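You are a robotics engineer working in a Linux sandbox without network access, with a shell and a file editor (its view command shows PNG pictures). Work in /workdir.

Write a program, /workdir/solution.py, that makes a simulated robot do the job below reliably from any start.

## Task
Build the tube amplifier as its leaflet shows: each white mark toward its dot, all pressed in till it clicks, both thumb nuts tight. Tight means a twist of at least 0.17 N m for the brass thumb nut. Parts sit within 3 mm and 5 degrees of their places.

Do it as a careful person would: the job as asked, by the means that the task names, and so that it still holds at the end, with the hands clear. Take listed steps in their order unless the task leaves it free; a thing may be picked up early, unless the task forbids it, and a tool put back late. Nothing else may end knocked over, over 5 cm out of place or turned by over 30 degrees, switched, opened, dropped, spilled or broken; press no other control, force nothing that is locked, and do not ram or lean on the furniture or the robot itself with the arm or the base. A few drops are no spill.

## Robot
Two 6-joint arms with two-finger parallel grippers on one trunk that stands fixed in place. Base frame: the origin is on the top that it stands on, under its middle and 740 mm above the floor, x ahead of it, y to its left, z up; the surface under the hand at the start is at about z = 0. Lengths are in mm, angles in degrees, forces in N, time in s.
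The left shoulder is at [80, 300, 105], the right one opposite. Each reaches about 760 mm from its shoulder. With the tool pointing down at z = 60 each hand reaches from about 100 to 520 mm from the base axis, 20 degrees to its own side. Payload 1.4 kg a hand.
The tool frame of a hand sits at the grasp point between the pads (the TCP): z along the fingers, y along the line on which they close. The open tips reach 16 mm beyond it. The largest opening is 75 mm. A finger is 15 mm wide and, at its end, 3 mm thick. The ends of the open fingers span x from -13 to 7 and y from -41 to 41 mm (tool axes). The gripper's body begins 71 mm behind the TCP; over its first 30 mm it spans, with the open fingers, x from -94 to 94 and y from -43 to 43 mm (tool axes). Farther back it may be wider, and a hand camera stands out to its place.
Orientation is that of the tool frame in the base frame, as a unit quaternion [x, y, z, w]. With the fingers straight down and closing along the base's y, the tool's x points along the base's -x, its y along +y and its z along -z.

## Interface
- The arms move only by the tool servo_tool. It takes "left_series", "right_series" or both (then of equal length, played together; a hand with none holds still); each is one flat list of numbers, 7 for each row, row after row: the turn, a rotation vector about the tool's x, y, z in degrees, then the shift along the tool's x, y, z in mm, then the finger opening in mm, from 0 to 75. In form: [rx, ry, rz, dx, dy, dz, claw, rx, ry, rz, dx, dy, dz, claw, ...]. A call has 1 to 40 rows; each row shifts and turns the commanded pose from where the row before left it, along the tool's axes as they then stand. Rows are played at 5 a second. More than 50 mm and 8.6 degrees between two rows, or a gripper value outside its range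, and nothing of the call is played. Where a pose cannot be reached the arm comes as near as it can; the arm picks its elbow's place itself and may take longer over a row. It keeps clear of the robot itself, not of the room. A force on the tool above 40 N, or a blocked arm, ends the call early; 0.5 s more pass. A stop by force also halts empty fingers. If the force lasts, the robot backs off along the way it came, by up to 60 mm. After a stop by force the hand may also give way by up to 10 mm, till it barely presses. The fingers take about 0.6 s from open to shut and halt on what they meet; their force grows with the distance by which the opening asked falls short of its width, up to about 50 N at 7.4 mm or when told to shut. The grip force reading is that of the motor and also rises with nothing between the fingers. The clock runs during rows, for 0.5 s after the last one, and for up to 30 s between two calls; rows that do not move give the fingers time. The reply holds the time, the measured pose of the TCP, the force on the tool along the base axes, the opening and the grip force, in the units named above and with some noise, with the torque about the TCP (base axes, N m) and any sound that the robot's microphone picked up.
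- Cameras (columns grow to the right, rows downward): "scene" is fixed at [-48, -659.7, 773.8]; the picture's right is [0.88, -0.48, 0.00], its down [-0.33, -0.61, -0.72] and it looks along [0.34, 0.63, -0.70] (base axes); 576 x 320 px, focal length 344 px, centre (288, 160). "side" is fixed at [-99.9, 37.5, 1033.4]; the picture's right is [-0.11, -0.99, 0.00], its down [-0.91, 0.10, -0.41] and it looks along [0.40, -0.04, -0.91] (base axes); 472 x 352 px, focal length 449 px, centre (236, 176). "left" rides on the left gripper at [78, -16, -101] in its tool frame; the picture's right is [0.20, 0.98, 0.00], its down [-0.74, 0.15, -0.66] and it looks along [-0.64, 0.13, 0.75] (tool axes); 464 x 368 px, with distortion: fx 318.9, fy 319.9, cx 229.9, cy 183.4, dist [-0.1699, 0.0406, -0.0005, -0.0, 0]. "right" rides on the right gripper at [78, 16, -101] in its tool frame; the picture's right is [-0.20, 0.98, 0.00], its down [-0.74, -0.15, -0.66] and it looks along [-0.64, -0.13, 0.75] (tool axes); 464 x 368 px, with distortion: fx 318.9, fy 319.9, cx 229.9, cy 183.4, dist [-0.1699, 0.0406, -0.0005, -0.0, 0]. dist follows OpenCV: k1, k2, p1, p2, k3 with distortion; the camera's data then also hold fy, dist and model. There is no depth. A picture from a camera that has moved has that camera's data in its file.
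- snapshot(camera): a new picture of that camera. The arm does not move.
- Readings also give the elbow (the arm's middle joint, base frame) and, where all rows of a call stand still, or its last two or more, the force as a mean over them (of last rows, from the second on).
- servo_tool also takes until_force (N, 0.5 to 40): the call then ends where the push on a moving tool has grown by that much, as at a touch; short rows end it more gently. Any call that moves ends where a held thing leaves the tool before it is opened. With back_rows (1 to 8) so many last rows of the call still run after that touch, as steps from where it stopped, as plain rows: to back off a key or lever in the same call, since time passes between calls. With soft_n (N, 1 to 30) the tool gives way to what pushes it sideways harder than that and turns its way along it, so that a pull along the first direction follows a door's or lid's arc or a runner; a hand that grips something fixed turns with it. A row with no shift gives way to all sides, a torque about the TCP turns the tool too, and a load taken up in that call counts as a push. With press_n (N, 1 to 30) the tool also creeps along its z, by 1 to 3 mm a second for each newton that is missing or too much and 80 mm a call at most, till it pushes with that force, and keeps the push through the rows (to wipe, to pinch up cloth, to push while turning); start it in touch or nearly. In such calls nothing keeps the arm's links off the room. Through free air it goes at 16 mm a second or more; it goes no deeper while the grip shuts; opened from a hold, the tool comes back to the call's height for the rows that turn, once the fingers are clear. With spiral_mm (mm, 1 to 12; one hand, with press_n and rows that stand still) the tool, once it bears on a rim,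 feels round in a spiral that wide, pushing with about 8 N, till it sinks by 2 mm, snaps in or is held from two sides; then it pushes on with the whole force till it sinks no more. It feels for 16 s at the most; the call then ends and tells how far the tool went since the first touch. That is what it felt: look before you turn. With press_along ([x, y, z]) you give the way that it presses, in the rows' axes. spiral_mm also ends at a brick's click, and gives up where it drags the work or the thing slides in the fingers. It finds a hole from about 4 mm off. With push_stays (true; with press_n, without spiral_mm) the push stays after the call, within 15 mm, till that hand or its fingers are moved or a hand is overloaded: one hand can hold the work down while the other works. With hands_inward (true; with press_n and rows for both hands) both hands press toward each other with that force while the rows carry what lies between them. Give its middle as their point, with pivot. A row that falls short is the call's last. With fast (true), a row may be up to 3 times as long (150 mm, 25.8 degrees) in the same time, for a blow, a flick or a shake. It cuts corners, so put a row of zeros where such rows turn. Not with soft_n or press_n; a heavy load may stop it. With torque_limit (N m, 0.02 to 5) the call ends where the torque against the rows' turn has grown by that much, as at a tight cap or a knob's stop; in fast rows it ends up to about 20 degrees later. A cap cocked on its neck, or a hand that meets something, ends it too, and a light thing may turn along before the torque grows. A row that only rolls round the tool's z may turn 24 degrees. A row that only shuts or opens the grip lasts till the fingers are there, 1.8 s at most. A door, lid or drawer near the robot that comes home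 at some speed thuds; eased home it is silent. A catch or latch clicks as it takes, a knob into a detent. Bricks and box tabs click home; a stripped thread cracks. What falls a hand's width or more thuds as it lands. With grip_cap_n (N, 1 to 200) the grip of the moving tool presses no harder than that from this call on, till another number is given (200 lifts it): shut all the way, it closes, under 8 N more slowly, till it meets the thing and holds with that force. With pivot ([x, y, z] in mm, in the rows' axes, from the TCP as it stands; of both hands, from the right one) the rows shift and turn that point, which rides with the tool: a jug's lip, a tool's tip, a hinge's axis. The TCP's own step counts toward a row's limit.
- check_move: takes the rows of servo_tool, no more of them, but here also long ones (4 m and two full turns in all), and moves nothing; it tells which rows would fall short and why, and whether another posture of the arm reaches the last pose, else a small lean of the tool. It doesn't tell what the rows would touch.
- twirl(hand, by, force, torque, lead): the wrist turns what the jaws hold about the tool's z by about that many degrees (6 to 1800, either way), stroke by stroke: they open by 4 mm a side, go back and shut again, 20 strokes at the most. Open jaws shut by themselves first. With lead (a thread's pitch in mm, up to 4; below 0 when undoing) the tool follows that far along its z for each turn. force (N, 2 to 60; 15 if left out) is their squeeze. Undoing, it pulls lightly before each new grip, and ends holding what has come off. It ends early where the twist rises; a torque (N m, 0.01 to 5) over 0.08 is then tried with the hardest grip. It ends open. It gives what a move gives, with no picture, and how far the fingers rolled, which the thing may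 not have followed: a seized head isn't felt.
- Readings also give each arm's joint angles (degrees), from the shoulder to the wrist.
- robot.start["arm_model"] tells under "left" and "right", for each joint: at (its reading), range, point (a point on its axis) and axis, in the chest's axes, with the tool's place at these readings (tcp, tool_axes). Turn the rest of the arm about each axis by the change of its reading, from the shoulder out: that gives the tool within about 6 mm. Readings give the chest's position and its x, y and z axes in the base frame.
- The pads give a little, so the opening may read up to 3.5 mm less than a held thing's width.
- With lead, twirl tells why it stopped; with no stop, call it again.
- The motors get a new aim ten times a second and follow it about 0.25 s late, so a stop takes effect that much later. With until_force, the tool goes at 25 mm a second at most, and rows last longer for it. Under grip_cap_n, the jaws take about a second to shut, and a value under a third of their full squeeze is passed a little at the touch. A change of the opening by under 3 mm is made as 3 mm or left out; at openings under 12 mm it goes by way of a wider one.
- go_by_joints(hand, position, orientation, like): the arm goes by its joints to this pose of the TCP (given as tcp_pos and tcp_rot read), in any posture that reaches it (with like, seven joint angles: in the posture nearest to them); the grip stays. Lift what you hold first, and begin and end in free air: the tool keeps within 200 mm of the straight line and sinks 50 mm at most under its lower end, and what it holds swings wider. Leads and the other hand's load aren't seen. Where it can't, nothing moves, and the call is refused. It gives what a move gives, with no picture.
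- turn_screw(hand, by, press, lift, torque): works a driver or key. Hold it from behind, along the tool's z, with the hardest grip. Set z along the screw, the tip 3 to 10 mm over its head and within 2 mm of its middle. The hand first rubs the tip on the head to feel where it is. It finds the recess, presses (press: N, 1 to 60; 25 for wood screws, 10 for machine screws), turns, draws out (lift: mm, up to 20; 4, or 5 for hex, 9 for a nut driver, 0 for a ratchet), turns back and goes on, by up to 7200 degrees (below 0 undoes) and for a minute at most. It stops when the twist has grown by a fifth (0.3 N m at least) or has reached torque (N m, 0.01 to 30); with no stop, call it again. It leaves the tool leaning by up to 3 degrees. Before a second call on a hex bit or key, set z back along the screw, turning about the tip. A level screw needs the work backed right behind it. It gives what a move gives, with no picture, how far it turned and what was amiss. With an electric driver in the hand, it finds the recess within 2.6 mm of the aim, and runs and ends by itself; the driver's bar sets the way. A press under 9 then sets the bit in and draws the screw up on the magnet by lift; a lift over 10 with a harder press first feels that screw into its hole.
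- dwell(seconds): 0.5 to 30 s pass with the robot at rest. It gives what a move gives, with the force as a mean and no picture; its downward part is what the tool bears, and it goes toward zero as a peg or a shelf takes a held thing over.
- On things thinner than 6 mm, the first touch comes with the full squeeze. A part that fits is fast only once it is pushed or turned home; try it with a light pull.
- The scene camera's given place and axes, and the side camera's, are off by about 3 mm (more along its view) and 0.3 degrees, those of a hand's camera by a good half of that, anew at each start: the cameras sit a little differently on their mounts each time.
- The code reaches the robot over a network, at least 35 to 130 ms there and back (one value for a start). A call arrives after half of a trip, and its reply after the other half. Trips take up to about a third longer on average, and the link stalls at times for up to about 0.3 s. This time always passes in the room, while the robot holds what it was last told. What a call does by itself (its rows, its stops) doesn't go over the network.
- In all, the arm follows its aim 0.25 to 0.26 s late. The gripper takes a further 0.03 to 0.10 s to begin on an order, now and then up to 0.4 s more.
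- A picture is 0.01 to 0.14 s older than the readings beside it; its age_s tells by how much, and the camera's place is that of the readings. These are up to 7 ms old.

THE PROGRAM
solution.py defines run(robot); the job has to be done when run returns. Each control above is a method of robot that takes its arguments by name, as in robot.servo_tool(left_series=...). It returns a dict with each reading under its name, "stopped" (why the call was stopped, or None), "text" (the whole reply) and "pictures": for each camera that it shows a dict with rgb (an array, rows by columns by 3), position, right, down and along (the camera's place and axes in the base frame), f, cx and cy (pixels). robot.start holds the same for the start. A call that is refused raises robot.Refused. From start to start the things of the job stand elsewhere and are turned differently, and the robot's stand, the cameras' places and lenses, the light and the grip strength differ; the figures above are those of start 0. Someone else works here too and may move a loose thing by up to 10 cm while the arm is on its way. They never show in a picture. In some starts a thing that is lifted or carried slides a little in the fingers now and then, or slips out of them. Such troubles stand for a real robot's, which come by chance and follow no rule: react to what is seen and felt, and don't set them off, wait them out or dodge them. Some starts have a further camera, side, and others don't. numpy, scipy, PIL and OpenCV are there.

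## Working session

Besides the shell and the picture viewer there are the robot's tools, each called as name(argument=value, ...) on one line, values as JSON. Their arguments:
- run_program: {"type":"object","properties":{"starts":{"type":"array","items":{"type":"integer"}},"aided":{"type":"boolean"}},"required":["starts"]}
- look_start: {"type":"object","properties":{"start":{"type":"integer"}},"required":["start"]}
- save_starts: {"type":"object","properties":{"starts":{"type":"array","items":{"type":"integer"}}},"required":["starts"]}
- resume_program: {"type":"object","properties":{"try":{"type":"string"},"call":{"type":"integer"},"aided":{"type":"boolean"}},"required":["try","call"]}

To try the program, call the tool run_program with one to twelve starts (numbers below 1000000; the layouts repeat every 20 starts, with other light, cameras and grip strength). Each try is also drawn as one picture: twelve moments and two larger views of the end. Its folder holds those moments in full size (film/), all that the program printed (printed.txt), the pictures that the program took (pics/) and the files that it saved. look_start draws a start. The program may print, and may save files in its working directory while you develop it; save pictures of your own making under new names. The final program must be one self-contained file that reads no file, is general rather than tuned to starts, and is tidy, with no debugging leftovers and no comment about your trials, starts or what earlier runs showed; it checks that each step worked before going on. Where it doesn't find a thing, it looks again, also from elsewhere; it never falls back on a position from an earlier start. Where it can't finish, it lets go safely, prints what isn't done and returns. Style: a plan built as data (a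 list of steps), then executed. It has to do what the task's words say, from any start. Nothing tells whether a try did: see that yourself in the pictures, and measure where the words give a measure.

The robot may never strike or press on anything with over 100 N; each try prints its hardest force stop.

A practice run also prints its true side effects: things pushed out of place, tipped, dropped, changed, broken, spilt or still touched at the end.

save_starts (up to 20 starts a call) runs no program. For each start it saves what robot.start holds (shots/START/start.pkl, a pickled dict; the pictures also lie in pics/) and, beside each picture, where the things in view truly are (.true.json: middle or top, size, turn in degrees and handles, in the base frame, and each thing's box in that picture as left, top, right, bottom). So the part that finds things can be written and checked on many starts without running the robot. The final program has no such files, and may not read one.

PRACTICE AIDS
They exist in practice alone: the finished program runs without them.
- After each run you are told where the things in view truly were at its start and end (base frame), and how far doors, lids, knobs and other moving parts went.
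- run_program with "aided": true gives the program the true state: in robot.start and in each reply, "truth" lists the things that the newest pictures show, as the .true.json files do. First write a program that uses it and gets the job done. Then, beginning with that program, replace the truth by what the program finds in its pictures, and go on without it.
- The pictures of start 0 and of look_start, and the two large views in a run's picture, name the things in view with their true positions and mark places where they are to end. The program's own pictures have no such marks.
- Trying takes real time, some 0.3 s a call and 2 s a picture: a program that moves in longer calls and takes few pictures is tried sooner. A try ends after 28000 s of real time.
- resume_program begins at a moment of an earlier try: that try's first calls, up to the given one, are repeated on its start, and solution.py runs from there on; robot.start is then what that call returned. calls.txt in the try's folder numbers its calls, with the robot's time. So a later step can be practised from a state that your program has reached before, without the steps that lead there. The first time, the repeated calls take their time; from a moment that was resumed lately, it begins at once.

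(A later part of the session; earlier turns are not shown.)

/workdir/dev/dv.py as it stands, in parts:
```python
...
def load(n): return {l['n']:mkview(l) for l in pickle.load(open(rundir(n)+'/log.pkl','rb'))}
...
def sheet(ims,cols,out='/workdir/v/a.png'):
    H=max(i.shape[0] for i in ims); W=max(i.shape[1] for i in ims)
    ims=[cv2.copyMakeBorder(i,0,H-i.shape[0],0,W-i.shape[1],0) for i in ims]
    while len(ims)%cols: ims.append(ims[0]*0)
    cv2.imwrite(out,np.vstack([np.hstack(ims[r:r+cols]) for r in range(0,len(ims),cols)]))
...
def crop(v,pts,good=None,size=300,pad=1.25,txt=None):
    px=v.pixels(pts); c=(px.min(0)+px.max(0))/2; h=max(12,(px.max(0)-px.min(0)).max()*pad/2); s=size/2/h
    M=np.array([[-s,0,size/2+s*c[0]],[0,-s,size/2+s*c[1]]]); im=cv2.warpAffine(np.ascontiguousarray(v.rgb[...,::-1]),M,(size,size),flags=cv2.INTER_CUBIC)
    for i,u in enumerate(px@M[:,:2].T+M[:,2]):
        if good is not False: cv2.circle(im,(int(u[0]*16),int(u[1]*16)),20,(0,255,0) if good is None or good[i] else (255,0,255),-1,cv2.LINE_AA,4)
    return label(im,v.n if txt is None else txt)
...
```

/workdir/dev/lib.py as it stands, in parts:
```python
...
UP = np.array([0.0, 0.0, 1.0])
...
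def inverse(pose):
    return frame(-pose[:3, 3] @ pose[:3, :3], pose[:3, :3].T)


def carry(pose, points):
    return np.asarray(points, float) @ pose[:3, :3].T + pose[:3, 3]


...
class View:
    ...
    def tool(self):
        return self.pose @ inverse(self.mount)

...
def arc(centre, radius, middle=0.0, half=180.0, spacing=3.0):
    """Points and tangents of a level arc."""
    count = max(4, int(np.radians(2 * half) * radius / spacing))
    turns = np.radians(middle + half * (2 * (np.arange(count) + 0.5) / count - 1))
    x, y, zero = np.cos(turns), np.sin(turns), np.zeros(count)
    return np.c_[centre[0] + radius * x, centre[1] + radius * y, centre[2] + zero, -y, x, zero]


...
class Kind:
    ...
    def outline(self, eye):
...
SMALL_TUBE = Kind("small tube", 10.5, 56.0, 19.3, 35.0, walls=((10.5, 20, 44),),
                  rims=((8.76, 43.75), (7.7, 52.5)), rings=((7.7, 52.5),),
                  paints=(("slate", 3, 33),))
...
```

```bash
cd /workdir; grep -v -e "chassis" -e "== state" runs/021_start2/out.txt | cut -c1-130 | grep -v "press 1[28]" | tail -n 92; grep -E "heard|stopp|reach" runs/021_start2/io.txt | cut -c1-40,120-260
```

```text
[114] right capacitor right 2.2 yaw -3 -11 lean 14
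[116]   seen 0.93 [-0.3  0.5  0.7 -0.   0.3 -0.3]
[118]   seen 0.96 [-0.1  2.6  0.5 -0.1  0.4  0.2]
[123]   held 123 0.95 [ 0.7 -2.3  0.2  0.1  0.1 -0.2]
[125]   held 125 0.94 [ 0.9 -2.2  0.3 -0.   0.2 -0.4]
[127]   held 127 0.94 [ 0.9 -2.2 -0.9  0.2 -0.5 -0.2]
[129]   hover [-0.3 -0.1  0.2 -0.1  0.2  0. ]
[131]   down 0.3 [ 0.3  0.5 -0.  -0.5  0.8 -0. ]
[132]   down -3.4 [ 0.6  0.3 -0.  -0.6  0.9  0.1]
[135]   held 135 0.98 [ 0.9 -2.2 -0.9  0.1 -0.4 -0.3]
[137]   held 137 0.97 [ 0.6 -2.3  0.4 -0.   0.1 -0.6]
[139]   hover [ 0.2  0.2 -0.5 -0.2 -0.1 -0.1]
[141]   down -2.8 [ 0.9  0.3 -0.  -0.5  0.4 -0.2]
[142]   down -5.5 [ 1.1  0.3 -0.  -0.6  0.6 -0.2]
[152] left capacitor left 4.9 yaw 3 -1 lean 18
[154]   seen 0.92 [ 0.1 -1.6 -0.4 -0.1  0.  -0.7]
[156]   seen 0.92 [-0.5 -0.4  0.6  0.1  0.1 -1. ]
[161]   held 161 0.97 [-0.  -0.  -0.1 -0.4  0.4 -0.1]
[163]   held 163 0.97 [-0.1 -0.2  0.  -0.1  0.2  0.4]
[165]   held 165 0.95 [-0.1 -0.2 -0.1 -0.2  0.2  0.2]
[170]   hover [-0.5  0.1 -0.4  0.1  0.  -0.1]
[172]   down -1.2 [ 0.6  0.1  0.   0.5  0.6 -0.2]
[173]   down -2.0 [ 1.  -0.4  0.   0.8  0.9 -0.1]
[176]   held 176 0.95 [-0.1 -0.2 -0.  -0.2  0.2  0.1]
[179]   held 179 0.97 [-0.  -0.2 -0.  -0.1  0.2  0.2]
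[183]   hover [-0.4  0.2  0.5 -0.1 -0.2 -0.2]
[185]   down -3.4 [-0.4 -0.3  0.   0.2  0.3 -0.2]
[186]   down -4.1 [ 0.2 -0.4  0.   0.5  0.7 -0.2]
[195] left power tube left 3.0 yaw -42 -31 lean 10
[197]   seen 0.88 [ 0.6  0.5 -0.4 -0.1 -0.1 -0. ]
[199]   seen 0.87 [ 0.8 -1.  -0.7 -0.1 -0.1 -0.2]
[205]   held 205 0.92 [-0.2  0.  -0.3 -0.3 -0.3 -0.1]
[207]   held 207 0.94 [-0.3 -0.  -0.4 -0.2 -0.3  0.1]
[210]   held 210 0.92 [-0.2  0.  -0.4 -0.2 -0.3 -0. ]
[215]   hover [-0.   0.5 -0.8  0.   0.1  0.1]
[217]   down -7.9 [-1.   0.6  0.   0.2  0.2  0. ]
[222]   press 24 [ 0.2  0.2 -3.2 -0.1 -0.1  0.1] [-1.3  0.1 20.1] []
[223]   press 30 [-0.9  0.9 -6.4  0.4  0.1 -0. ] [ 1.4  0.1 24.4] ['heard: snap']
[229] middle rectifier tube right 2.0 yaw 26 -1 lean 14
[231]   seen 0.94 [ 0.4  1.   0.1  0.2 -0.  -0. ]
[233]   seen 0.95 [ 0.4  1.  -0.5  0.1  0.   0. ]
[239]   held 239 0.89 [-0.2 -0.9  0.1  0.2 -0.2 -0.5]
[241]   held 241 0.82 [-0.2 -1.   0.5  0.1  0.1 -0.2]
[244]   held 244 0.87 [-0.3 -0.9  0.5  0.1  0.  -0.4]
[246]   hover [ 0.3  0.   0.   0.1 -0.1 -0.1]
[248]   down -11.6 [-0.7 -0.2  0.   0.4 -0.4 -0.1]
[253]   press 24 [-1.2 -0.9 -3.1 -0.5  0.8  0.1] [-3.  -1.8 18.8] ['heard: snap']
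[258] right power tube right 5.9 yaw -17 -11 lean 14
[260]   seen 0.95 [-0.6 -1.1  0.  -0.4 -0.   0.1]
[262]   seen 0.95 [-0.7 -1.1 -0.1 -0.4 -0.1  0.5]
[267]   held 267 0.9 [ 0.6 -0.7  0.2  0.4 -0.1  0.9]
[269]   held 269 0.94 [ 0.5 -0.7  0.3  0.4 -0.   0.7]
[273]   held 273 0.89 [ 0.5 -0.5  0.2 -0.  -0.2 -0.1]
[274]   hover [-0.2  0.2 -0.5 -0.1 -0.  -0.5]
[276]   down -9.4 [ 0.1 -0.1  0.   0.1 -0.1 -0.5]
[281]   press 24 [-1.7 -1.  -3.5 -0.3  0.6  0.1] [-0.3 -0.1 18.5] ['heard: snap']
[286] right small tube right 8.0 yaw -1 -11 lean 22
[288]   seen 0.8 [ 1.1  0.6 -0.3  0.1  0.1 -0. ]
[290]   seen 0.73 [ 1.2  1.4 -0.3  0.2  0.   0. ]
[295]   SLID
[295]   held 295 0.6 [0. 0. 0. 0. 0. 0.]
[297]   SLID
[297]   held 297 0.8 [0. 0. 0. 0. 0. 0.]
[300]   SLID
[300]   held 300 0.69 [0. 0. 0. 0. 0. 0.]
[303]   hover [-0.2  0.   0.3 -0.2  0.1 -0. ]
[305]   down -8.5 [-0.1  0.3  0.  -0.3  0.2 -0. ]
[310]   press 24 [-3.  -1.6  2.9 -0.   0.3  0.4] [-1.4 -0.2 25.5] []
[311]   press 30 [-3.8 -3.4  2.5 -0.4  0.4  0.5] [-2.5 -0.4 30.4] []
[312]   press 36 [-4.7 -4.3  1.8 -0.5  0.7  0.3] [-3.1 -3.8 33.4] []
[318] left small tube left 7.7 yaw -1 9 lean 22
[320]   seen 0.85 [ 0.5 -1.6  0.3 -0.   0.   0. ]
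[322]   seen 0.85 [ 0.9 -0.4  0.3  0.   0.  -0. ]
[327]   held 327 0.59 [-0.2 -0.3 -0.1  0.1 -0.3 -0. ]
[329]   SLID
[329]   held 329 0.6 [0. 0. 0. 0. 0. 0.]
[335]   held 335 0.49 [-0.2 -0.2 -0.1  0.  -0.3 -0. ]
[340]   hover [-0.5  0.7 -0.9  0.4  0.1 -0. ]
[342]   down -6.0 [-0.1  0.3  0.   0.5  0.1  0. ]
[347]   press 24 [-3.3  3.3  0.7  1.2 -0.4 -0.4] [-3.4  0.2 25.2] []
[348]   press 30 [-4.2  3.2 -0.2  1.3 -0.1 -0.6] [-4.6  0.8 29.5] []
[349]   press 36 [-4.8  3.8 -1.4  1.2 -0.  -0.5] [-4.7  1.5 34.2] []
[352] real 495 cpu 24
146 212.1 servo right 4 {} [416.6, -72.1
190 263.1 servo left 4 {} [417.3, 12.9, 
223 303.3 servo left 4 {} [359.7, 38.9, 
253 341.7 servo right 4 {} [357.9, -32.7
281 377.7 servo right 4 {} [358.0, -96.5
```

```bash
cd /workdir/dev; cat > t1.py <<'E'
from dv import *
V=load(21); H=[v for v in V.values() if v.notes['held']=='small tube']; print([v.n for v in H])
def c(v,draw):
    k=SMALL_TUBE; P=v.tool@(H[0] if v.hand=='right' else H[7]).notes['hold']; pts=carry(P,np.vstack([k.outline(carry(inverse(P),v.eye))[:,:3],arc(UP*0,10.5)[:,:3]])); return crop(v,pts,None if draw else False,450,1.6)
sheet([c(H[i],d) for i,d in ((0,0),(0,1),(2,0),(4,0),(7,0),(7,1),(9,0),(11,0))],4)
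E
python3 t1.py
```

```text
[295, 297, 300, 304, 307, 314, 327, 329, 335, 341, 344, 351]
```

View /workdir/v/a.png

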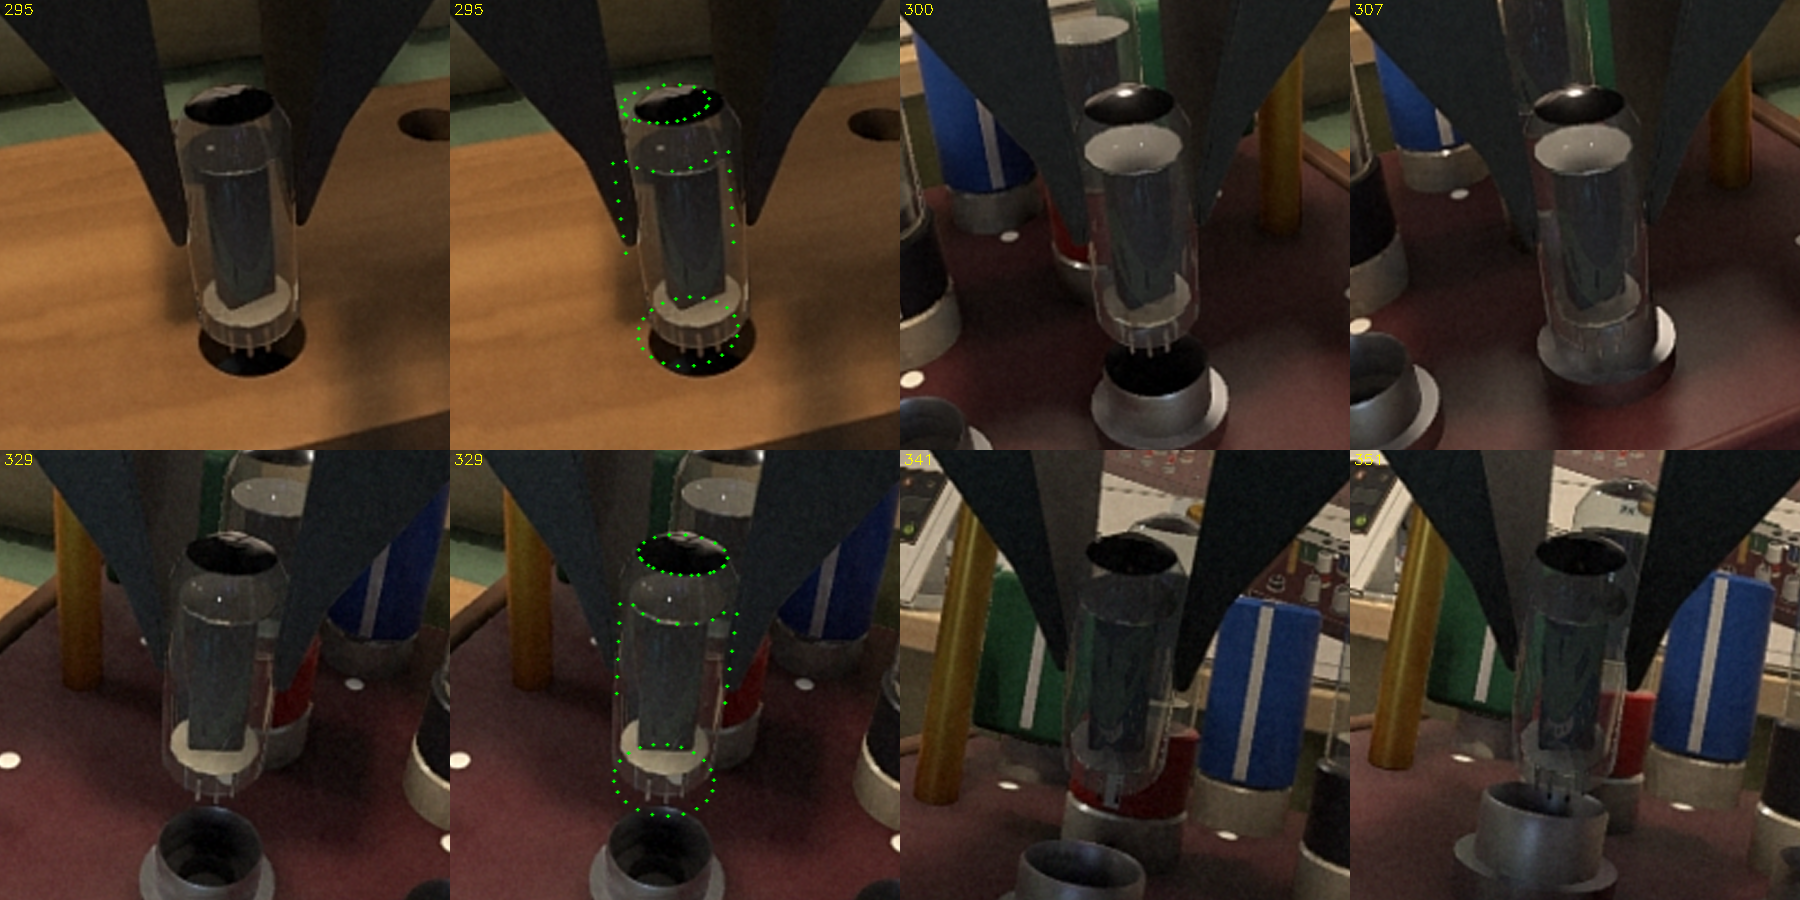

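```bash
cd /workdir; ls; wc -l src/* dev/*.py; cat build.sh; cat src/a_base.py src/b_arm.py
```

```text
__pycache__
build.sh
dev
mont.py
pics
runs
shots
solution.py
src
start0
up.py
v
   120 src/a_base.py
   227 src/b_arm.py
   247 src/c_view.py
   104 src/d_chassis.py
   113 src/e_parts.py
   136 src/e_search.py
    90 src/f_space.py
   142 src/g_bench.py
   239 src/h_hands.py
    32 dev/ba1.py
    17 dev/ba2.py
    44 dev/ba3.py
    15 dev/ba4.py
    37 dev/ba5.py
    36 dev/cam.py
    87 dev/dv.py
    38 dev/edge0.py
    27 dev/ex.py
    16 dev/g1.py
    65 dev/hooks.py
    15 dev/k1.py
    10 dev/k2.py
    29 dev/kin.py
  1418 dev/lib.py
    22 dev/m1.py
    14 dev/m2.py
     8 dev/m3.py
     5 dev/m4.py
    56 dev/m5.py
     4 dev/slots.py
     4 dev/sub.py
     5 dev/t1.py
    20 dev/t2.py
    11 dev/t3.py
    16 dev/t4.py
    29 dev/x0.py
    24 dev/x1.py
    27 dev/x2.py
    18 dev/x3.py
    14 dev/x4.py
    20 dev/x5.py
     8 dev/x6.py
     8 dev/y1.py
    11 dev/y2.py
  3628 total
#!/bin/bash
# build.sh [files after src/[a-y]*.py]; "final" = no hooks
cd /workdir
if [ "$1" = final ]; then cat src/[a-z]_*.py > solution.py; else cat src/[a-y]_*.py "${@:-src/z_run.py}" dev/hooks.py > solution.py; fi
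cat src/[a-y]_*.py > dev/lib.py; python3 -m py_compile solution.py
"""Builds the tube amplifier of the leaflet with two soft arms and their hand cameras.

The arms' readings are off by degrees, so each arm is first calibrated on the chassis, whose
shape is known. Every part is found by its outline, and steered into its place by a picture
that shows the part and the chassis together. Lengths are in mm, angles in degrees.
"""
import functools
import itertools
from dataclasses import dataclass, field

import cv2
import numpy as np
from scipy.sparse.csgraph import dijkstra
from scipy.spatial.transform import Rotation

UP = np.array([0.0, 0.0, 1.0])
HANDS = ("left", "right")


class Trouble(Exception):
    """A step did not go as it should."""


class Stopped(Trouble):
    """A move ended early."""


# ---------------------------------------------------------------- geometry

def turn(vector):
    """The rotation matrix of a rotation vector."""
    return cv2.Rodrigues(np.radians(np.asarray(vector, float)))[0]


def angles(rotation):
    """The rotation vector of a rotation matrix."""
    skew = (rotation - rotation.T)[[2, 0, 1], [1, 2, 0]] / 2
    sine, cosine = np.linalg.norm(skew), (np.trace(rotation) - 1) / 2
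    if cosine < -0.9:
        return Rotation.from_matrix(rotation).as_rotvec(degrees=True)
    return np.degrees(skew * (np.arctan2(sine, cosine) / sine if sine > 1e-9 else 1.0))


def frame(place=(0, 0, 0), rotation=np.eye(3)):
    pose = np.eye(4)
    pose[:3, :3], pose[:3, 3] = rotation, place
    return pose


def upright(place, yaw=0.0):
    return frame(place, turn(UP * yaw))


def tool_pose(place, yaw, lean):
    """Fingers down, closing level, and leaning away from the camera's side by lean."""
    return frame(place, turn(UP * yaw) @ turn([0, -lean, 0]) @ np.diag([-1.0, 1.0, -1.0]))


def inverse(pose):
    return frame(-pose[:3, 3] @ pose[:3, :3], pose[:3, :3].T)


def carry(pose, points):
    return np.asarray(points, float) @ pose[:3, :3].T + pose[:3, 3]


def shifted(pose, shift):
    return frame(pose[:3, 3] + shift, pose[:3, :3])


def nudged(pose, step):
    """The pose shifted by step[:3] and turned about its own origin by step[3:]."""
    return frame(pose[:3, 3] + step[:3], turn(step[3:]) @ pose[:3, :3])


def gap(start, end):
    """The step that nudges start into end."""
    return np.r_[end[:3, 3] - start[:3, 3], angles(end[:3, :3] @ start[:3, :3].T)]


def between(start, end, shift, swing):
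    """Poses from start (left out) to end, at most shift and swing apart."""
    step = gap(start, end)
    count = int(max(np.linalg.norm(step[:3]) / shift, np.linalg.norm(step[3:]) / swing)) + 1
    return [nudged(start, step * (i + 1) / count) for i in range(count)]


def wrap(angle):
    return (angle + 180.0) % 360.0 - 180.0


def bearing(vector):
    return float(np.degrees(np.arctan2(vector[1], vector[0])))


def yaw_of(pose):
    """The heading of an upright thing or of a hand whose fingers close level."""
    return wrap(bearing(pose[:3, 1]) - 90.0)


def lean_of(pose):
    return float(np.degrees(np.arctan2(-pose[2, 0], -pose[2, 2])))


def tilt_of(pose):
    return float(np.degrees(np.arccos(np.clip(pose[2, 2], -1, 1))))


def minimise(misses, values, rounds=4, outlier=3.0):
    """Gauss-Newton on misses that are scaled to their deviations; large ones count less."""
    values = np.array(values, float)
    for done in range(rounds):
        miss = misses(values)
        slopes = np.array([misses(values + step) - miss for step in np.eye(len(values)) * 0.01]).T
        slopes *= 100.0
        weights = outlier / np.maximum(np.abs(miss), outlier) if done else np.ones(len(miss))
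        values -= np.linalg.lstsq(slopes * np.sqrt(weights)[:, None], miss * np.sqrt(weights))[0]
    return values


# ---------------------------------------------------------------- the arms

class Chain:
    """The kinematics of one arm, with a model of how its readings err."""

    # Joint offsets, sag of the three pitch joints, shift and turn of the base and of the camera.
    SPREAD = np.repeat([0.7, 3.0, 0.7, 3.0, 0.7, 1.8, 0.2], 3)
    # The joints' springs in N m per radian.
    STIFFNESS = np.array([85.0, 85.0, 85.0, 11.0, 11.0, 11.0])

    def __init__(self, model, chest):
        self.used = [i for i, axis in enumerate(model["axis"]) if any(axis)]
        self.home = np.array(model["at"])[self.used]
        self.limits = np.array(model["range"])[self.used]
        self.points = carry(chest, np.array(model["point"])[self.used])
        axes = np.array(model["axis"])[self.used] @ chest[:3, :3].T
        self.axes = axes / np.linalg.norm(axes, axis=1, keepdims=True)
        tool_axes = Rotation.from_matrix(np.array(model["tool_axes"]).T).as_matrix()
        self.tool = chest @ frame(model["tcp"], tool_axes)
        self.home_jacobian = self.forward(self.home)[1]
        self.errors = np.zeros(len(self.SPREAD))
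        self.guess = self.home

    def forward(self, joints):
        """The tool's pose and its Jacobian."""
        rotation, shift, points, axes = np.eye(3), np.zeros(3), [], []
        for point, axis, angle in zip(self.points, self.axes, joints - self.home):
            points.append(rotation @ point + shift)
            axes.append(rotation @ axis)
            rotation = rotation @ turn(axis * angle)
            shift = points[-1] - rotation @ point
        pose = frame(shift, rotation) @ self.tool
        axes, self.pivots = np.array(axes), np.array(points)
        return pose, np.vstack([np.radians(np.cross(axes, pose[:3, 3] - points)).T, axes.T])

    def solve(self, pose):
        """Joint angles for a pose, whatever their limits, or None."""
        for start in (self.guess, self.home):
            joints = start.copy()
            for _ in range(25):
                reached, jacobian = self.forward(joints)
                miss = gap(reached, pose)
                if np.abs(miss).max() < 0.02:
                    if self.margin(joints) > 0:
                        self.guess = joints
                    return joints
                step = np.linalg.solve(jacobian.T @ jacobian + 1e-3 * np.eye(6), jacobian.T @ miss)
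                joints = joints + step * min(1.0, 20.0 / np.abs(step).max())
        return None

    def margin(self, joints):
        if joints is None:
            return -90.0
        return min((joints - self.limits[:, 0]).min(), (self.limits[:, 1] - joints).min())

    def offsets(self, jacobian, errors):
        offsets = errors[:6].copy()
        offsets[1:4] += errors[6:9] * (self.home_jacobian - jacobian)[2, 1:4] / np.radians(300.0)
        return offsets

    def footing(self, errors):
        """The base's displacement, given that the TCP is read about right at the start."""
        drift = self.home_jacobian[:3] @ errors[:6]
        return nudged(frame(self.tool[:3, 3]), errors[9:15]) @ frame(-self.tool[:3, 3] - drift)

    def correction(self, joints, errors=None):
        """The transform that takes a read pose to the true one."""
        errors = self.errors if errors is None else errors
        read, jacobian = self.forward(joints)
        true = self.forward(joints + self.offsets(jacobian, errors))[0]
        return self.footing(errors) @ true @ inverse(read)

    def mount(self, nominal, errors=None):
        """The camera's pose in the tool's frame."""
        return nudged(nominal, (self.errors if errors is None else errors)[15:])

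    def joints_for(self, pose):
        """What the joints read when the tool truly is at this pose, or None."""
        joints = self.solve(inverse(self.footing(self.errors)) @ pose)
        if joints is None:
            return None
        return joints - self.offsets(self.forward(joints)[1], self.errors)

    def reaches(self, pose, margin=2.5):
        """Whether the joints allow the pose, and the hand stays off its own upper arm."""
        if self.margin(self.joints_for(pose)) < margin:
            return False
        upper_arm = np.linspace(self.pivots[1] - 100 * UP, self.pivots[1], 4)
        upper_arm = np.vstack([upper_arm, np.linspace(self.pivots[1], self.pivots[2], 10)])
        hand = carry(pose, [(78, 0, -101), (0, 0, 0)])
        return np.linalg.norm(upper_arm[:, None] - hand, axis=2).min() > 80

    def wound(self, joints, lever, force):
        """How far a force, at a lever from the TCP, winds the joints' springs."""
        jacobian = self.forward(joints + self.errors[:6])[1]
        torque = np.degrees(jacobian[:3]).T @ force + jacobian[3:].T @ np.cross(lever, force)
        return np.degrees(torque / 1000 / self.STIFFNESS)

    def loaded(self, aim, lever, force):
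        """The aim that makes the hand, resting at aim, push with just this force."""
        joints = self.solve(aim)
        if joints is None:
            raise Trouble("a pose is out of reach")
        wound = self.forward(joints + self.wound(joints, lever, force))[0]
        return wound @ inverse(self.forward(joints)[0]) @ aim


class Link:
    """The robot, its newest reply and what it has heard."""

    def __init__(self, robot):
        self.robot, self.reply, self.sounds = robot, robot.start, []

    def play(self, aims, rest=0, **options):
        """Sends the commanded poses of one or both arms as rows."""
        count = max(map(len, aims.values())) + rest
        for first in range(0, count, 40):
            series = {}
            for arm, poses in aims.items():
                rows = series[arm.name + "_series"] = []
                for index in range(first, min(first + 40, count)):
                    aim = poses[index] if index < len(poses) else arm.aim
                    step, arm.aim = inverse(arm.aim) @ aim, aim
                    rows += np.round([*angles(step[:3, :3]), *step[:3, 3], arm.claw], 4).tolist()
            try:
                self.reply = self.robot.servo_tool(**series, **options)
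                lines = self.reply["text"].splitlines()
                self.sounds += [line for line in lines if line.startswith("heard")]
                stopped = self.reply["stopped"] or next(
                    (line for line in lines if "out of reach" in line), None)
            except self.robot.Refused as refusal:
                stopped = str(refusal)
            if stopped:
                for arm in aims:
                    arm.aim = arm.reading
                raise Stopped(stopped)

    def heard(self, sound):
        return any(sound in line for line in self.sounds)


class Arm:
    """Moves one hand through true poses."""

    OPEN = 75.0

    def __init__(self, link, name):
        self.link, self.name, start = link, name, link.robot.start
        chest = frame(start["chest position"], np.array(start["chest axes"]).T)
        self.chain = Chain(start["arm_model"][name], chest)
        self.base = self.chain.points[0]
        self.side = np.sign(self.base[1])
        self.aim = self.reading
        self.claw = self.OPEN
        self.lens = inverse(self.reading) @ picture_pose(start["pictures"][name])
        self.part = self.hold = self.taken = None
        self.middle, self.merit = 0.0, 1.0

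    def read(self, quantity):
        return np.array(self.link.reply["%s_%s" % (self.name, quantity)], float)

    @property
    def reading(self):
        return frame(self.read("tcp_pos"), Rotation.from_quat(self.read("tcp_rot")).as_matrix())

    @property
    def joints(self):
        return self.read("joint angles")[self.chain.used]

    @property
    def pose(self):
        return self.chain.correction(self.joints) @ self.reading

    @property
    def opening(self):
        return float(self.read("opening"))

    def as_read(self, pose):
        joints = self.chain.joints_for(pose)
        if joints is None:
            raise Trouble("a pose is out of the %s arm's reach" % self.name)
        return inverse(self.chain.correction(joints)) @ pose

    def play(self, aims, rest=0, **options):
        self.link.play({self: aims}, rest, **options)

    def aims_through(self, poses, step=20.0, swing=6.0):
        aims = [self.aim]
        for pose in poses:
            aims += between(aims[-1], self.as_read(pose), step, swing)
        return aims[1:]

    def move(self, *poses, step=20.0, rest=0):
        """Goes through true poses in straight lines."""
        self.play(self.aims_through(poses, step), rest)

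    def nudge(self, change, step=20.0, rest=0):
        """Shifts and turns the commanded pose."""
        change = np.r_[change, np.zeros(6 - len(change))]
        self.play(between(self.aim, nudged(self.aim, change), step, 6.0), rest)

    def settle(self, pose, within=0.8, tries=5):
        """Works against the joints' friction till the hand is at the pose."""
        for _ in range(tries):
            miss = gap(self.pose, pose)
            if np.linalg.norm(miss[:3]) < within and np.linalg.norm(miss[3:]) < 0.8:
                break
            self.nudge(miss * [0.8, 0.8, 0.6, 0.6, 0.6, 0.6])

    def fingers(self, opening, rest=2, **options):
        self.claw = float(np.clip(opening, 0.0, self.OPEN))
        self.play([], rest, **options)

    def look(self):
        """A picture of the hand's camera, placed by the calibrated readings."""
        picture = self.link.robot.snapshot(camera=self.name)["pictures"][self.name]
        view = View(picture)
        view.hand, view.joints, view.opening = self.name, self.joints, self.opening
        view.reading = picture_pose(picture) @ inverse(self.lens)
        self.place(view)
        return view

    def place(self, view, errors=None):
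        view.mount = self.chain.mount(self.lens, errors)
        view.pose = self.chain.correction(view.joints, errors) @ view.reading @ view.mount
```

```bash
cd /workdir; cat src/c_view.py src/d_chassis.py
```

```text
# ---------------------------------------------------------------- pictures and outlines

def picture_pose(picture):
    axes = np.array([picture["right"], picture["down"], picture["along"]]).T
    return frame(picture["position"], Rotation.from_matrix(axes).as_matrix())


# A finger's corners in the tool's frame: x, distance outward from its pad, z.
FINGER = np.array([(7, 0, 16), (7, 3, 16), (-3, 0, 16), (-3, 3, 16), (7, 0, -20), (7, 10, -20),
                   (-38, 0, -20), (-38, 10, -20), (7, 17, -40), (-58, 17, -40), (-58, 0, -40),
                   (7, 0, -68), (7, 29, -68), (-92, 0, -68), (-92, 36, -62)], float)
RAIL_Z = -68.0


class View:
    """One picture with its camera."""

    def __init__(self, picture):
        self.rgb = np.asarray(picture["rgb"])
        self.image = cv2.GaussianBlur(self.rgb.astype(np.float32), (0, 0), 0.8)
        self.focal = np.array([picture["f"], picture.get("fy", picture["f"])])
        self.centre = np.array([picture["cx"], picture["cy"]])
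        self.dist = np.array(picture.get("dist", np.zeros(5)), float)
        self.pose = picture_pose(picture)
        self.hand = self.joints = self.opening = self.reading = self.mount = None
        self.memory = {}

    @property
    def eye(self):
        return self.pose[:3, 3]

    @property
    def tool(self):
        return self.pose @ inverse(self.mount)

    def bend(self, flat):
        k1, k2, p1, p2, k3 = self.dist
        x, y = flat[..., 0], flat[..., 1]
        r2 = x * x + y * y
        skew = np.stack([2 * p1 * x * y + p2 * (r2 + 2 * x * x),
                         p1 * (r2 + 2 * y * y) + 2 * p2 * x * y], -1)
        return (1 + r2 * (k1 + r2 * (k2 + r2 * k3)))[..., None], skew

    def pixels(self, points, pose=None):
        pose = self.pose if pose is None else pose
        local = (np.asarray(points, float) - pose[:3, 3]) @ pose[:3, :3]
        flat = np.clip(local[..., :2] / np.maximum(local[..., 2:], 1.0), -1.6, 1.6)
        scale, skew = self.bend(flat)
        return (flat * scale + skew) * self.focal + self.centre

    def rays(self, pixels):
        """Lines of sight in the camera's frame."""
        flat = bent = (np.asarray(pixels, float) - self.centre) / self.focal
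        for _ in range(10):
            scale, skew = self.bend(flat)
            flat = (bent - skew) / scale
        return np.concatenate([flat, np.ones_like(flat[..., :1])], -1)

    def at_height(self, pixels, height):
        rays = self.rays(pixels) @ self.pose[:3, :3].T
        return self.eye + rays * (height - self.eye[2]) / np.minimum(rays[..., 2:], -1e-3)

    def finger_mask(self):
        """Which pixels show something else than the hand itself."""
        mask = np.ones(self.rgb.shape[:2], np.uint8)
        solids = [np.array([(x, y, z) for x in (-94, 7) for y in np.linspace(-75, 75, 13)
                            for z in (RAIL_Z, -110)])]
        for side in (-1, 1):
            corners = (FINGER + [0, self.opening / 2, 0]) * [1, side, 1]
            solids += [corners[:8], corners[4:11], corners[[4, 6, 8, 9, 10, 11, 12, 13, 14]]]
        for solid in solids:
            hull = cv2.convexHull(np.round(self.pixels(solid, self.mount)).astype(np.int32))
            cv2.fillConvexPoly(mask, hull, 0)
        mask[[0, -1]] = mask[:, [0, -1]] = 0
        return cv2.erode(mask, np.ones((7, 7), np.uint8)) > 0

    def shows(self, pixels):
        return lookup(self.kept(View.finger_mask), pixels)

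    def kept(self, function, *arguments):
        """What a function makes of this view, worked out only once."""
        key = (function, *arguments)
        if key not in self.memory:
            self.memory[key] = function(self, *arguments)
        return self.memory[key]

    def colours(self, pixels):
        flat = np.asarray(pixels, np.float32).reshape(-1, pixels.shape[-2], 2)
        colours = cv2.remap(self.image, flat, None, cv2.INTER_CUBIC, borderMode=cv2.BORDER_REPLICATE)
        return colours.reshape(*pixels.shape[:-1], 3)

    def edges(self, points, tangents, reach, pose=None):
        """The nearest strong edge across each outline point: its pixel, normal and strength."""
        start = self.pixels(points, pose)
        along = self.pixels(points + 0.2 * tangents, pose) - start
        along /= np.linalg.norm(along, axis=1, keepdims=True) + 1e-9
        normal = along[:, ::-1] * [1, -1]
        steps = np.arange(-reach - 1.25, reach + 1.3, 0.25)
        line = start[:, None] + normal[:, None] * steps[:, None]
        profile = sum(self.colours(line + k * along[:, None]) for k in (-1.5, 0, 1.5)) / 3
        slope = np.linalg.norm(profile[:, 8:] - profile[:, :-8], axis=2)
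        steps = steps[4:-4]
        peak = (slope[:, 1:-1] >= slope[:, :-2]) & (slope[:, 1:-1] >= slope[:, 2:])
        merit = peak * slope[:, 1:-1] / (1 + (steps[1:-1] / (0.7 * reach)) ** 2)
        best = merit.argmax(1)
        rows = np.arange(len(best))
        level = profile[rows, best + 5].mean(1)
        strength = peak[rows, best] * slope[rows, best + 1] / (12 + 0.12 * level)
        return start + normal * steps[best + 1, None], normal, strength


def lookup(table, pixels):
    """A table's entries at pixels; those outside get its border's."""
    x = np.clip(np.rint(pixels[..., 0]), 0, table.shape[1] - 1).astype(int)
    y = np.clip(np.rint(pixels[..., 1]), 0, table.shape[0] - 1).astype(int)
    return table[y, x]


def arc(centre, radius, middle=0.0, half=180.0, spacing=3.0):
    """Points and tangents of a level arc."""
    count = max(4, int(np.radians(2 * half) * radius / spacing))
    turns = np.radians(middle + half * (2 * (np.arange(count) + 0.5) / count - 1))
    x, y, zero = np.cos(turns), np.sin(turns), np.zeros(count)
    return np.c_[centre[0] + radius * x, centre[1] + radius * y, centre[2] + zero, -y, x, zero]


def stroke(start, end, spacing=3.0):
    """Points and tangents of a straight line."""
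    start, end = np.array(start, float), np.array(end, float)
    length = np.linalg.norm(end - start)
    count = max(1, int(length / spacing))
    points = start + (end - start) * ((np.arange(count) + 0.5) / count)[:, None]
    return np.c_[points, np.tile((end - start) / length, (count, 1))]


def flanks(eye, centre, radius, low, high, spacing=3.0):
    """The two sides of an upright cylinder as the eye sees them."""
    toward = eye[:2] - centre[:2]
    half = np.degrees(np.arccos(min(1.0, radius / np.linalg.norm(toward))))
    sides = [np.r_[centre[:2], 0] + turn(UP * (bearing(toward) + s * half))[:, 0] * radius
             for s in (-1, 1)]
    return np.vstack([stroke(side + UP * low, side + UP * high, spacing) for side in sides])


def near_rim(eye, centre, radius, half=80.0, spacing=3.0):
    return arc(centre, radius, bearing(eye[:2] - centre[:2]), half, spacing)


def far_rim(eye, centre, radius, half=85.0, spacing=3.0):
    return arc(centre, radius, bearing(eye[:2] - centre[:2]) + 180, half, spacing)


def hidden(eye, points, pillars):
    """Which points lie behind upright cylinders (x, y, radius, low, high)."""
    covered = np.zeros(points.shape[:-1], bool)
    sight = points - eye
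    square = (sight[..., :2] ** 2).sum(-1) + 1e-9
    for x, y, radius, low, high in pillars:
        nearest = sight[..., :2] @ ([x, y] - eye[:2]) / square
        spread = nearest ** 2 - (np.sum(([x, y] - eye[:2]) ** 2) - radius ** 2) / square
        half = np.sqrt(np.maximum(spread, 0))
        enter, leave = np.maximum(nearest - half, 0), np.minimum(nearest + half, 1)
        first, last = eye[2] + sight[..., 2] * enter, eye[2] + sight[..., 2] * leave
        covered |= ((leave > enter) & (np.minimum(first, last) < high)
                    & (np.maximum(first, last) > low))
    return covered


@dataclass
class Fit:
    pose: np.ndarray
    support: float = 0.0
    count: int = 0
    weight: np.ndarray = None


def fit_outline(view, pose, outline, spread, reaches, pillars=(), spots=None, prior=None):
    """Moves a thing from pose till its outline lies on the picture's edges.

    outline(eye) gives points and tangents in the thing's frame. spread tells how far the thing
    may lie from the prior pose: six deviations, or a whitening matrix. spots pairs points of
    the thing with the pixels that may show them.
    """
    prior = pose if prior is None else prior
    whiten = np.diag(1 / np.asarray(spread, float)) if np.ndim(spread) == 1 else spread
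    marks, blobs = spots if spots and len(spots[1]) else (np.zeros((0, 3)), np.zeros((1, 2)))
    fit = Fit(pose)
    for reach in reaches:
        shape = outline(carry(inverse(fit.pose), view.eye))
        points = carry(fit.pose, shape[:, :3])
        seen = view.shows(view.pixels(points)) & ~hidden(view.eye, points, pillars)
        if seen.sum() < 8:
            return Fit(pose)
        found, normal, strength = view.edges(points[seen], shape[seen, 3:] @ fit.pose[:3, :3].T,
                                             reach)
        trust = np.clip(strength - 0.3, 0, 1)
        apart = np.linalg.norm(view.pixels(carry(fit.pose, marks))[:, None] - blobs, axis=2)
        close = apart.min(1) < 1.5 * reach
        model = np.vstack([shape[seen, :3], marks[close], marks[close]])
        found = np.vstack([found] + [blobs[apart.argmin(1)[close]]] * 2)
        normal = np.vstack([normal, np.repeat(np.eye(2), close.sum(), 0)])
        trust = np.r_[trust, np.full(2 * close.sum(), 10.0)]

        def misses(moved):
            return ((view.pixels(carry(moved, model)) - found) * normal).sum(1)

        steps = np.eye(6) * 0.01
        slopes = np.array([misses(nudged(fit.pose, step)) for step in steps]).T
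        slopes = (slopes - misses(fit.pose)[:, None]) / 0.01
        for _ in range(5):
            miss = misses(fit.pose)
            weights = trust / (1 + (miss / (0.25 * reach)) ** 2) / (0.4 + 0.2 * reach) ** 2
            fit.weight = slopes.T @ (slopes * weights[:, None])
            pull = slopes.T @ (weights * miss) + whiten.T @ whiten @ gap(prior, fit.pose)
            fit.pose = nudged(fit.pose, -np.linalg.solve(fit.weight + whiten.T @ whiten, pull))
        on_edge = (np.abs(misses(fit.pose)) < 1.0) & (trust > 0.2)
        fit.count = int(on_edge.sum())
        fit.support = float(on_edge.mean())
    return fit


def white_dots(view):
    """The pixels of small white spots on a reddish ground."""
    light = view.image.min(2)
    ground = cv2.morphologyEx(light, cv2.MORPH_OPEN,
                              cv2.getStructuringElement(cv2.MORPH_ELLIPSE, (25, 25)))
    ground = np.minimum(ground, cv2.medianBlur(light.astype(np.uint8), 31))
    peak = cv2.dilate(light, np.ones((5, 5), np.uint8))
    bright = (light > (peak + ground) / 2) & (peak > 1.5 * ground + 20)
    dots = []
    for x, y, w, h, area in cv2.connectedComponentsWithStats(bright.astype(np.uint8))[2][1:]:
        window = np.s_[y - 3:y + h + 3, x - 3:x + w + 3]
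        if (not 8 <= area <= 450 or area < 0.58 * w * h or max(w, h) > 2.4 * min(w, h)
                or min(x, y) < 3 or light[window].shape != (h + 6, w + 6)):
            continue
        patch = view.image[window]
        ring = np.r_[patch[0], patch[-1], patch[:, 0], patch[:, -1]]
        around, top = np.median(ring, 0), light[window].max()
        if (around[0] < 1.1 * around[1]
                or np.percentile(ring.min(1), 92) > 0.7 * around.min() + 0.3 * top):
            continue
        mass = np.clip((light[window] - around.min()) / (top - around.min()) * 2.5 - 0.75, 0, 1)
        rows, columns = np.mgrid[window]
        dots.append([(mass * columns).sum() / mass.sum(), (mass * rows).sum() / mass.sum()])
    return np.array(dots).reshape(-1, 2)


# ---------------------------------------------------------------- the chassis

# The kit's measures. The chassis' frame lies on its top at the middle socket, x to the rear.
MAT_Z, RACK_Z, DECK_Z = 9.0, 25.5, 60.2
DOTS = np.array([(32, 115, 0), (39, 40, 0), (39, -40, 0), (32, -115, 0), (-21, 65, 0), (-21, 0, 0),
                 (-21, -65, 0), (-42.5, 125, 0), (-42.5, -125, 0)], float)
SOCKETS = [(60, 115), (60, 40), (60, -40), (60, -115), (0, 65), (0, 0), (0, -65)]
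COLLARS = [(-61.3, 56), (-61.3, 0), (-61.3, -56)]
SHAFTS = [(-63.3, 125), (-63.3, -125)]
POSTS = [(0, 125), (0, -125)]
SOCKET_R, SOCKET_Z = 16.75, 14.6
FLANGE_R, FLANGE_Z, COLLAR_R, COLLAR_Z = 16.05, 6.6, 11.3, 18.9
SHAFT_R, SHAFT_Z = 2.8, 15.3
POST_R, POST_Z, STUD_R, STUD_Z = 6.9, 114.0, 3.0, 126.0


def chassis_outline(eye, covered=()):
    """The edges of the sockets, collars and posts; covered names those that hold a part."""
    shapes = []
    for socket in SOCKETS:
        shapes += [near_rim(eye, np.r_[socket, 0], SOCKET_R, 70),
                   flanks(eye, np.array(socket), SOCKET_R, 2, SOCKET_Z - 2)]
        if socket not in covered:
            shapes.append(far_rim(eye, np.r_[socket, SOCKET_Z], SOCKET_R))
    shapes += [near_rim(eye, np.r_[collar, FLANGE_Z], FLANGE_R, 100) for collar in COLLARS]
    shapes += [flanks(eye, np.array(post), POST_R, 8, POST_Z - 5, 8) for post in POSTS]
    return np.vstack(shapes)


def chassis_guesses(view, dots):
    """Poses of the chassis that put three or more of its dots on dots in the picture."""
    flat = view.at_height(dots, DECK_Z)
    near = np.linalg.norm(flat - view.eye, axis=1) < 480
    dots, seen, known = dots[near], flat[near, :2] @ [1, 1j], DOTS[:, :2] @ [1, 1j]
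    matches = {}
    for i, j in itertools.combinations(range(len(seen)), 2):
        for a, b in itertools.permutations(range(len(known)), 2):
            factor = (seen[i] - seen[j]) / (known[a] - known[b])
            if abs(abs(factor) - 1) > 0.3 or abs(np.angle(factor, deg=True)) > 50:
                continue
            origin = seen[i] - factor * known[a]
            apart = np.abs((known * factor + origin)[:, None] - seen)
            pairs = tuple((k, apart[k].argmin()) for k in np.flatnonzero(apart.min(1) < 11))
            if len(pairs) >= 3:
                matches[pairs] = upright([origin.real, origin.imag, DECK_Z],
                                         np.angle(factor, deg=True))
    guesses = []
    for pairs in sorted(matches, key=len, reverse=True)[:25]:
        marks, blobs = (list(indices) for indices in zip(*pairs))

        def misses(step):
            moved = view.pixels(carry(nudged(matches[pairs], step), DOTS[marks]))
            return np.r_[(moved - dots[blobs]).ravel() / 0.5, step / [99, 99, 20, 4, 4, 99]]

        step = minimise(misses, np.zeros(6), 6, 1.0)
        pose = nudged(matches[pairs], step)
        apart = np.linalg.norm(view.pixels(carry(pose, DOTS))[:, None] - dots, axis=2).min(1)
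        if tilt_of(pose) < 12:
            guesses.append(((apart < 1.5).sum() - np.abs(misses(step)).sum() / 50, pose))
    return [pose for _, pose in sorted(guesses, key=lambda guess: -guess[0])[:3]]


def find_chassis(view, pillars=(), covered=()):
    """The chassis' pose as this view has it, with no earlier knowledge; or None."""
    dots = white_dots(view)
    fits = [fit_outline(view, pose, lambda eye: chassis_outline(eye, covered),
                        [30, 30, 20, 4, 4, 10], (5, 3, 2), pillars, (DOTS, dots))
            for pose in chassis_guesses(view, dots)]
    fits = [fit for fit in fits if fit.support > 0.55 and fit.count > 70]
    return max(fits, key=lambda fit: fit.count, default=None)


def track_chassis(view, pose, doubt=1.0, pillars=(), covered=()):
    """The chassis' pose as this view has it, near a known one; or None."""
    fit = fit_outline(view, pose, lambda eye: chassis_outline(eye, covered),
                      doubt * np.array([2, 2, 1.5, 0.4, 0.4, 0.5]), (8 * doubt ** 0.5, 5, 3, 2),
                      pillars, (DOTS, white_dots(view)))
    return fit if fit.support > 0.55 and fit.count > 30 else None


def calibrate(arms, sightings):
    """Fits the arms' error models and the chassis' pose to views of the chassis."""
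    size = len(Chain.SPREAD)
    first = sightings[0][0].pose @ sightings[0][1]

    def misses(values):
        chassis = upright([*values[-3:-1], DECK_Z], values[-1])
        errors = dict(zip(HANDS, values[:-3].reshape(2, size)))
        parts = [errors[hand] / Chain.SPREAD for hand in HANDS]
        for view, seen in sightings:
            arms[view.hand].place(view, errors[view.hand])
            parts.append(gap(view.pose, chassis @ inverse(seen)) / ([0.7] * 3 + [0.18] * 3))
        return np.concatenate(parts)

    start = np.r_[[*arms["left"].chain.errors, *arms["right"].chain.errors], first[:2, 3],
                  yaw_of(first)]
    values = minimise(misses, start)
    for hand, errors in zip(HANDS, values[:-3].reshape(2, size)):
        arms[hand].chain.errors = errors
    for view, _ in sightings:
        arms[view.hand].place(view)
    return upright([*values[-3:-1], DECK_Z], values[-1])
```

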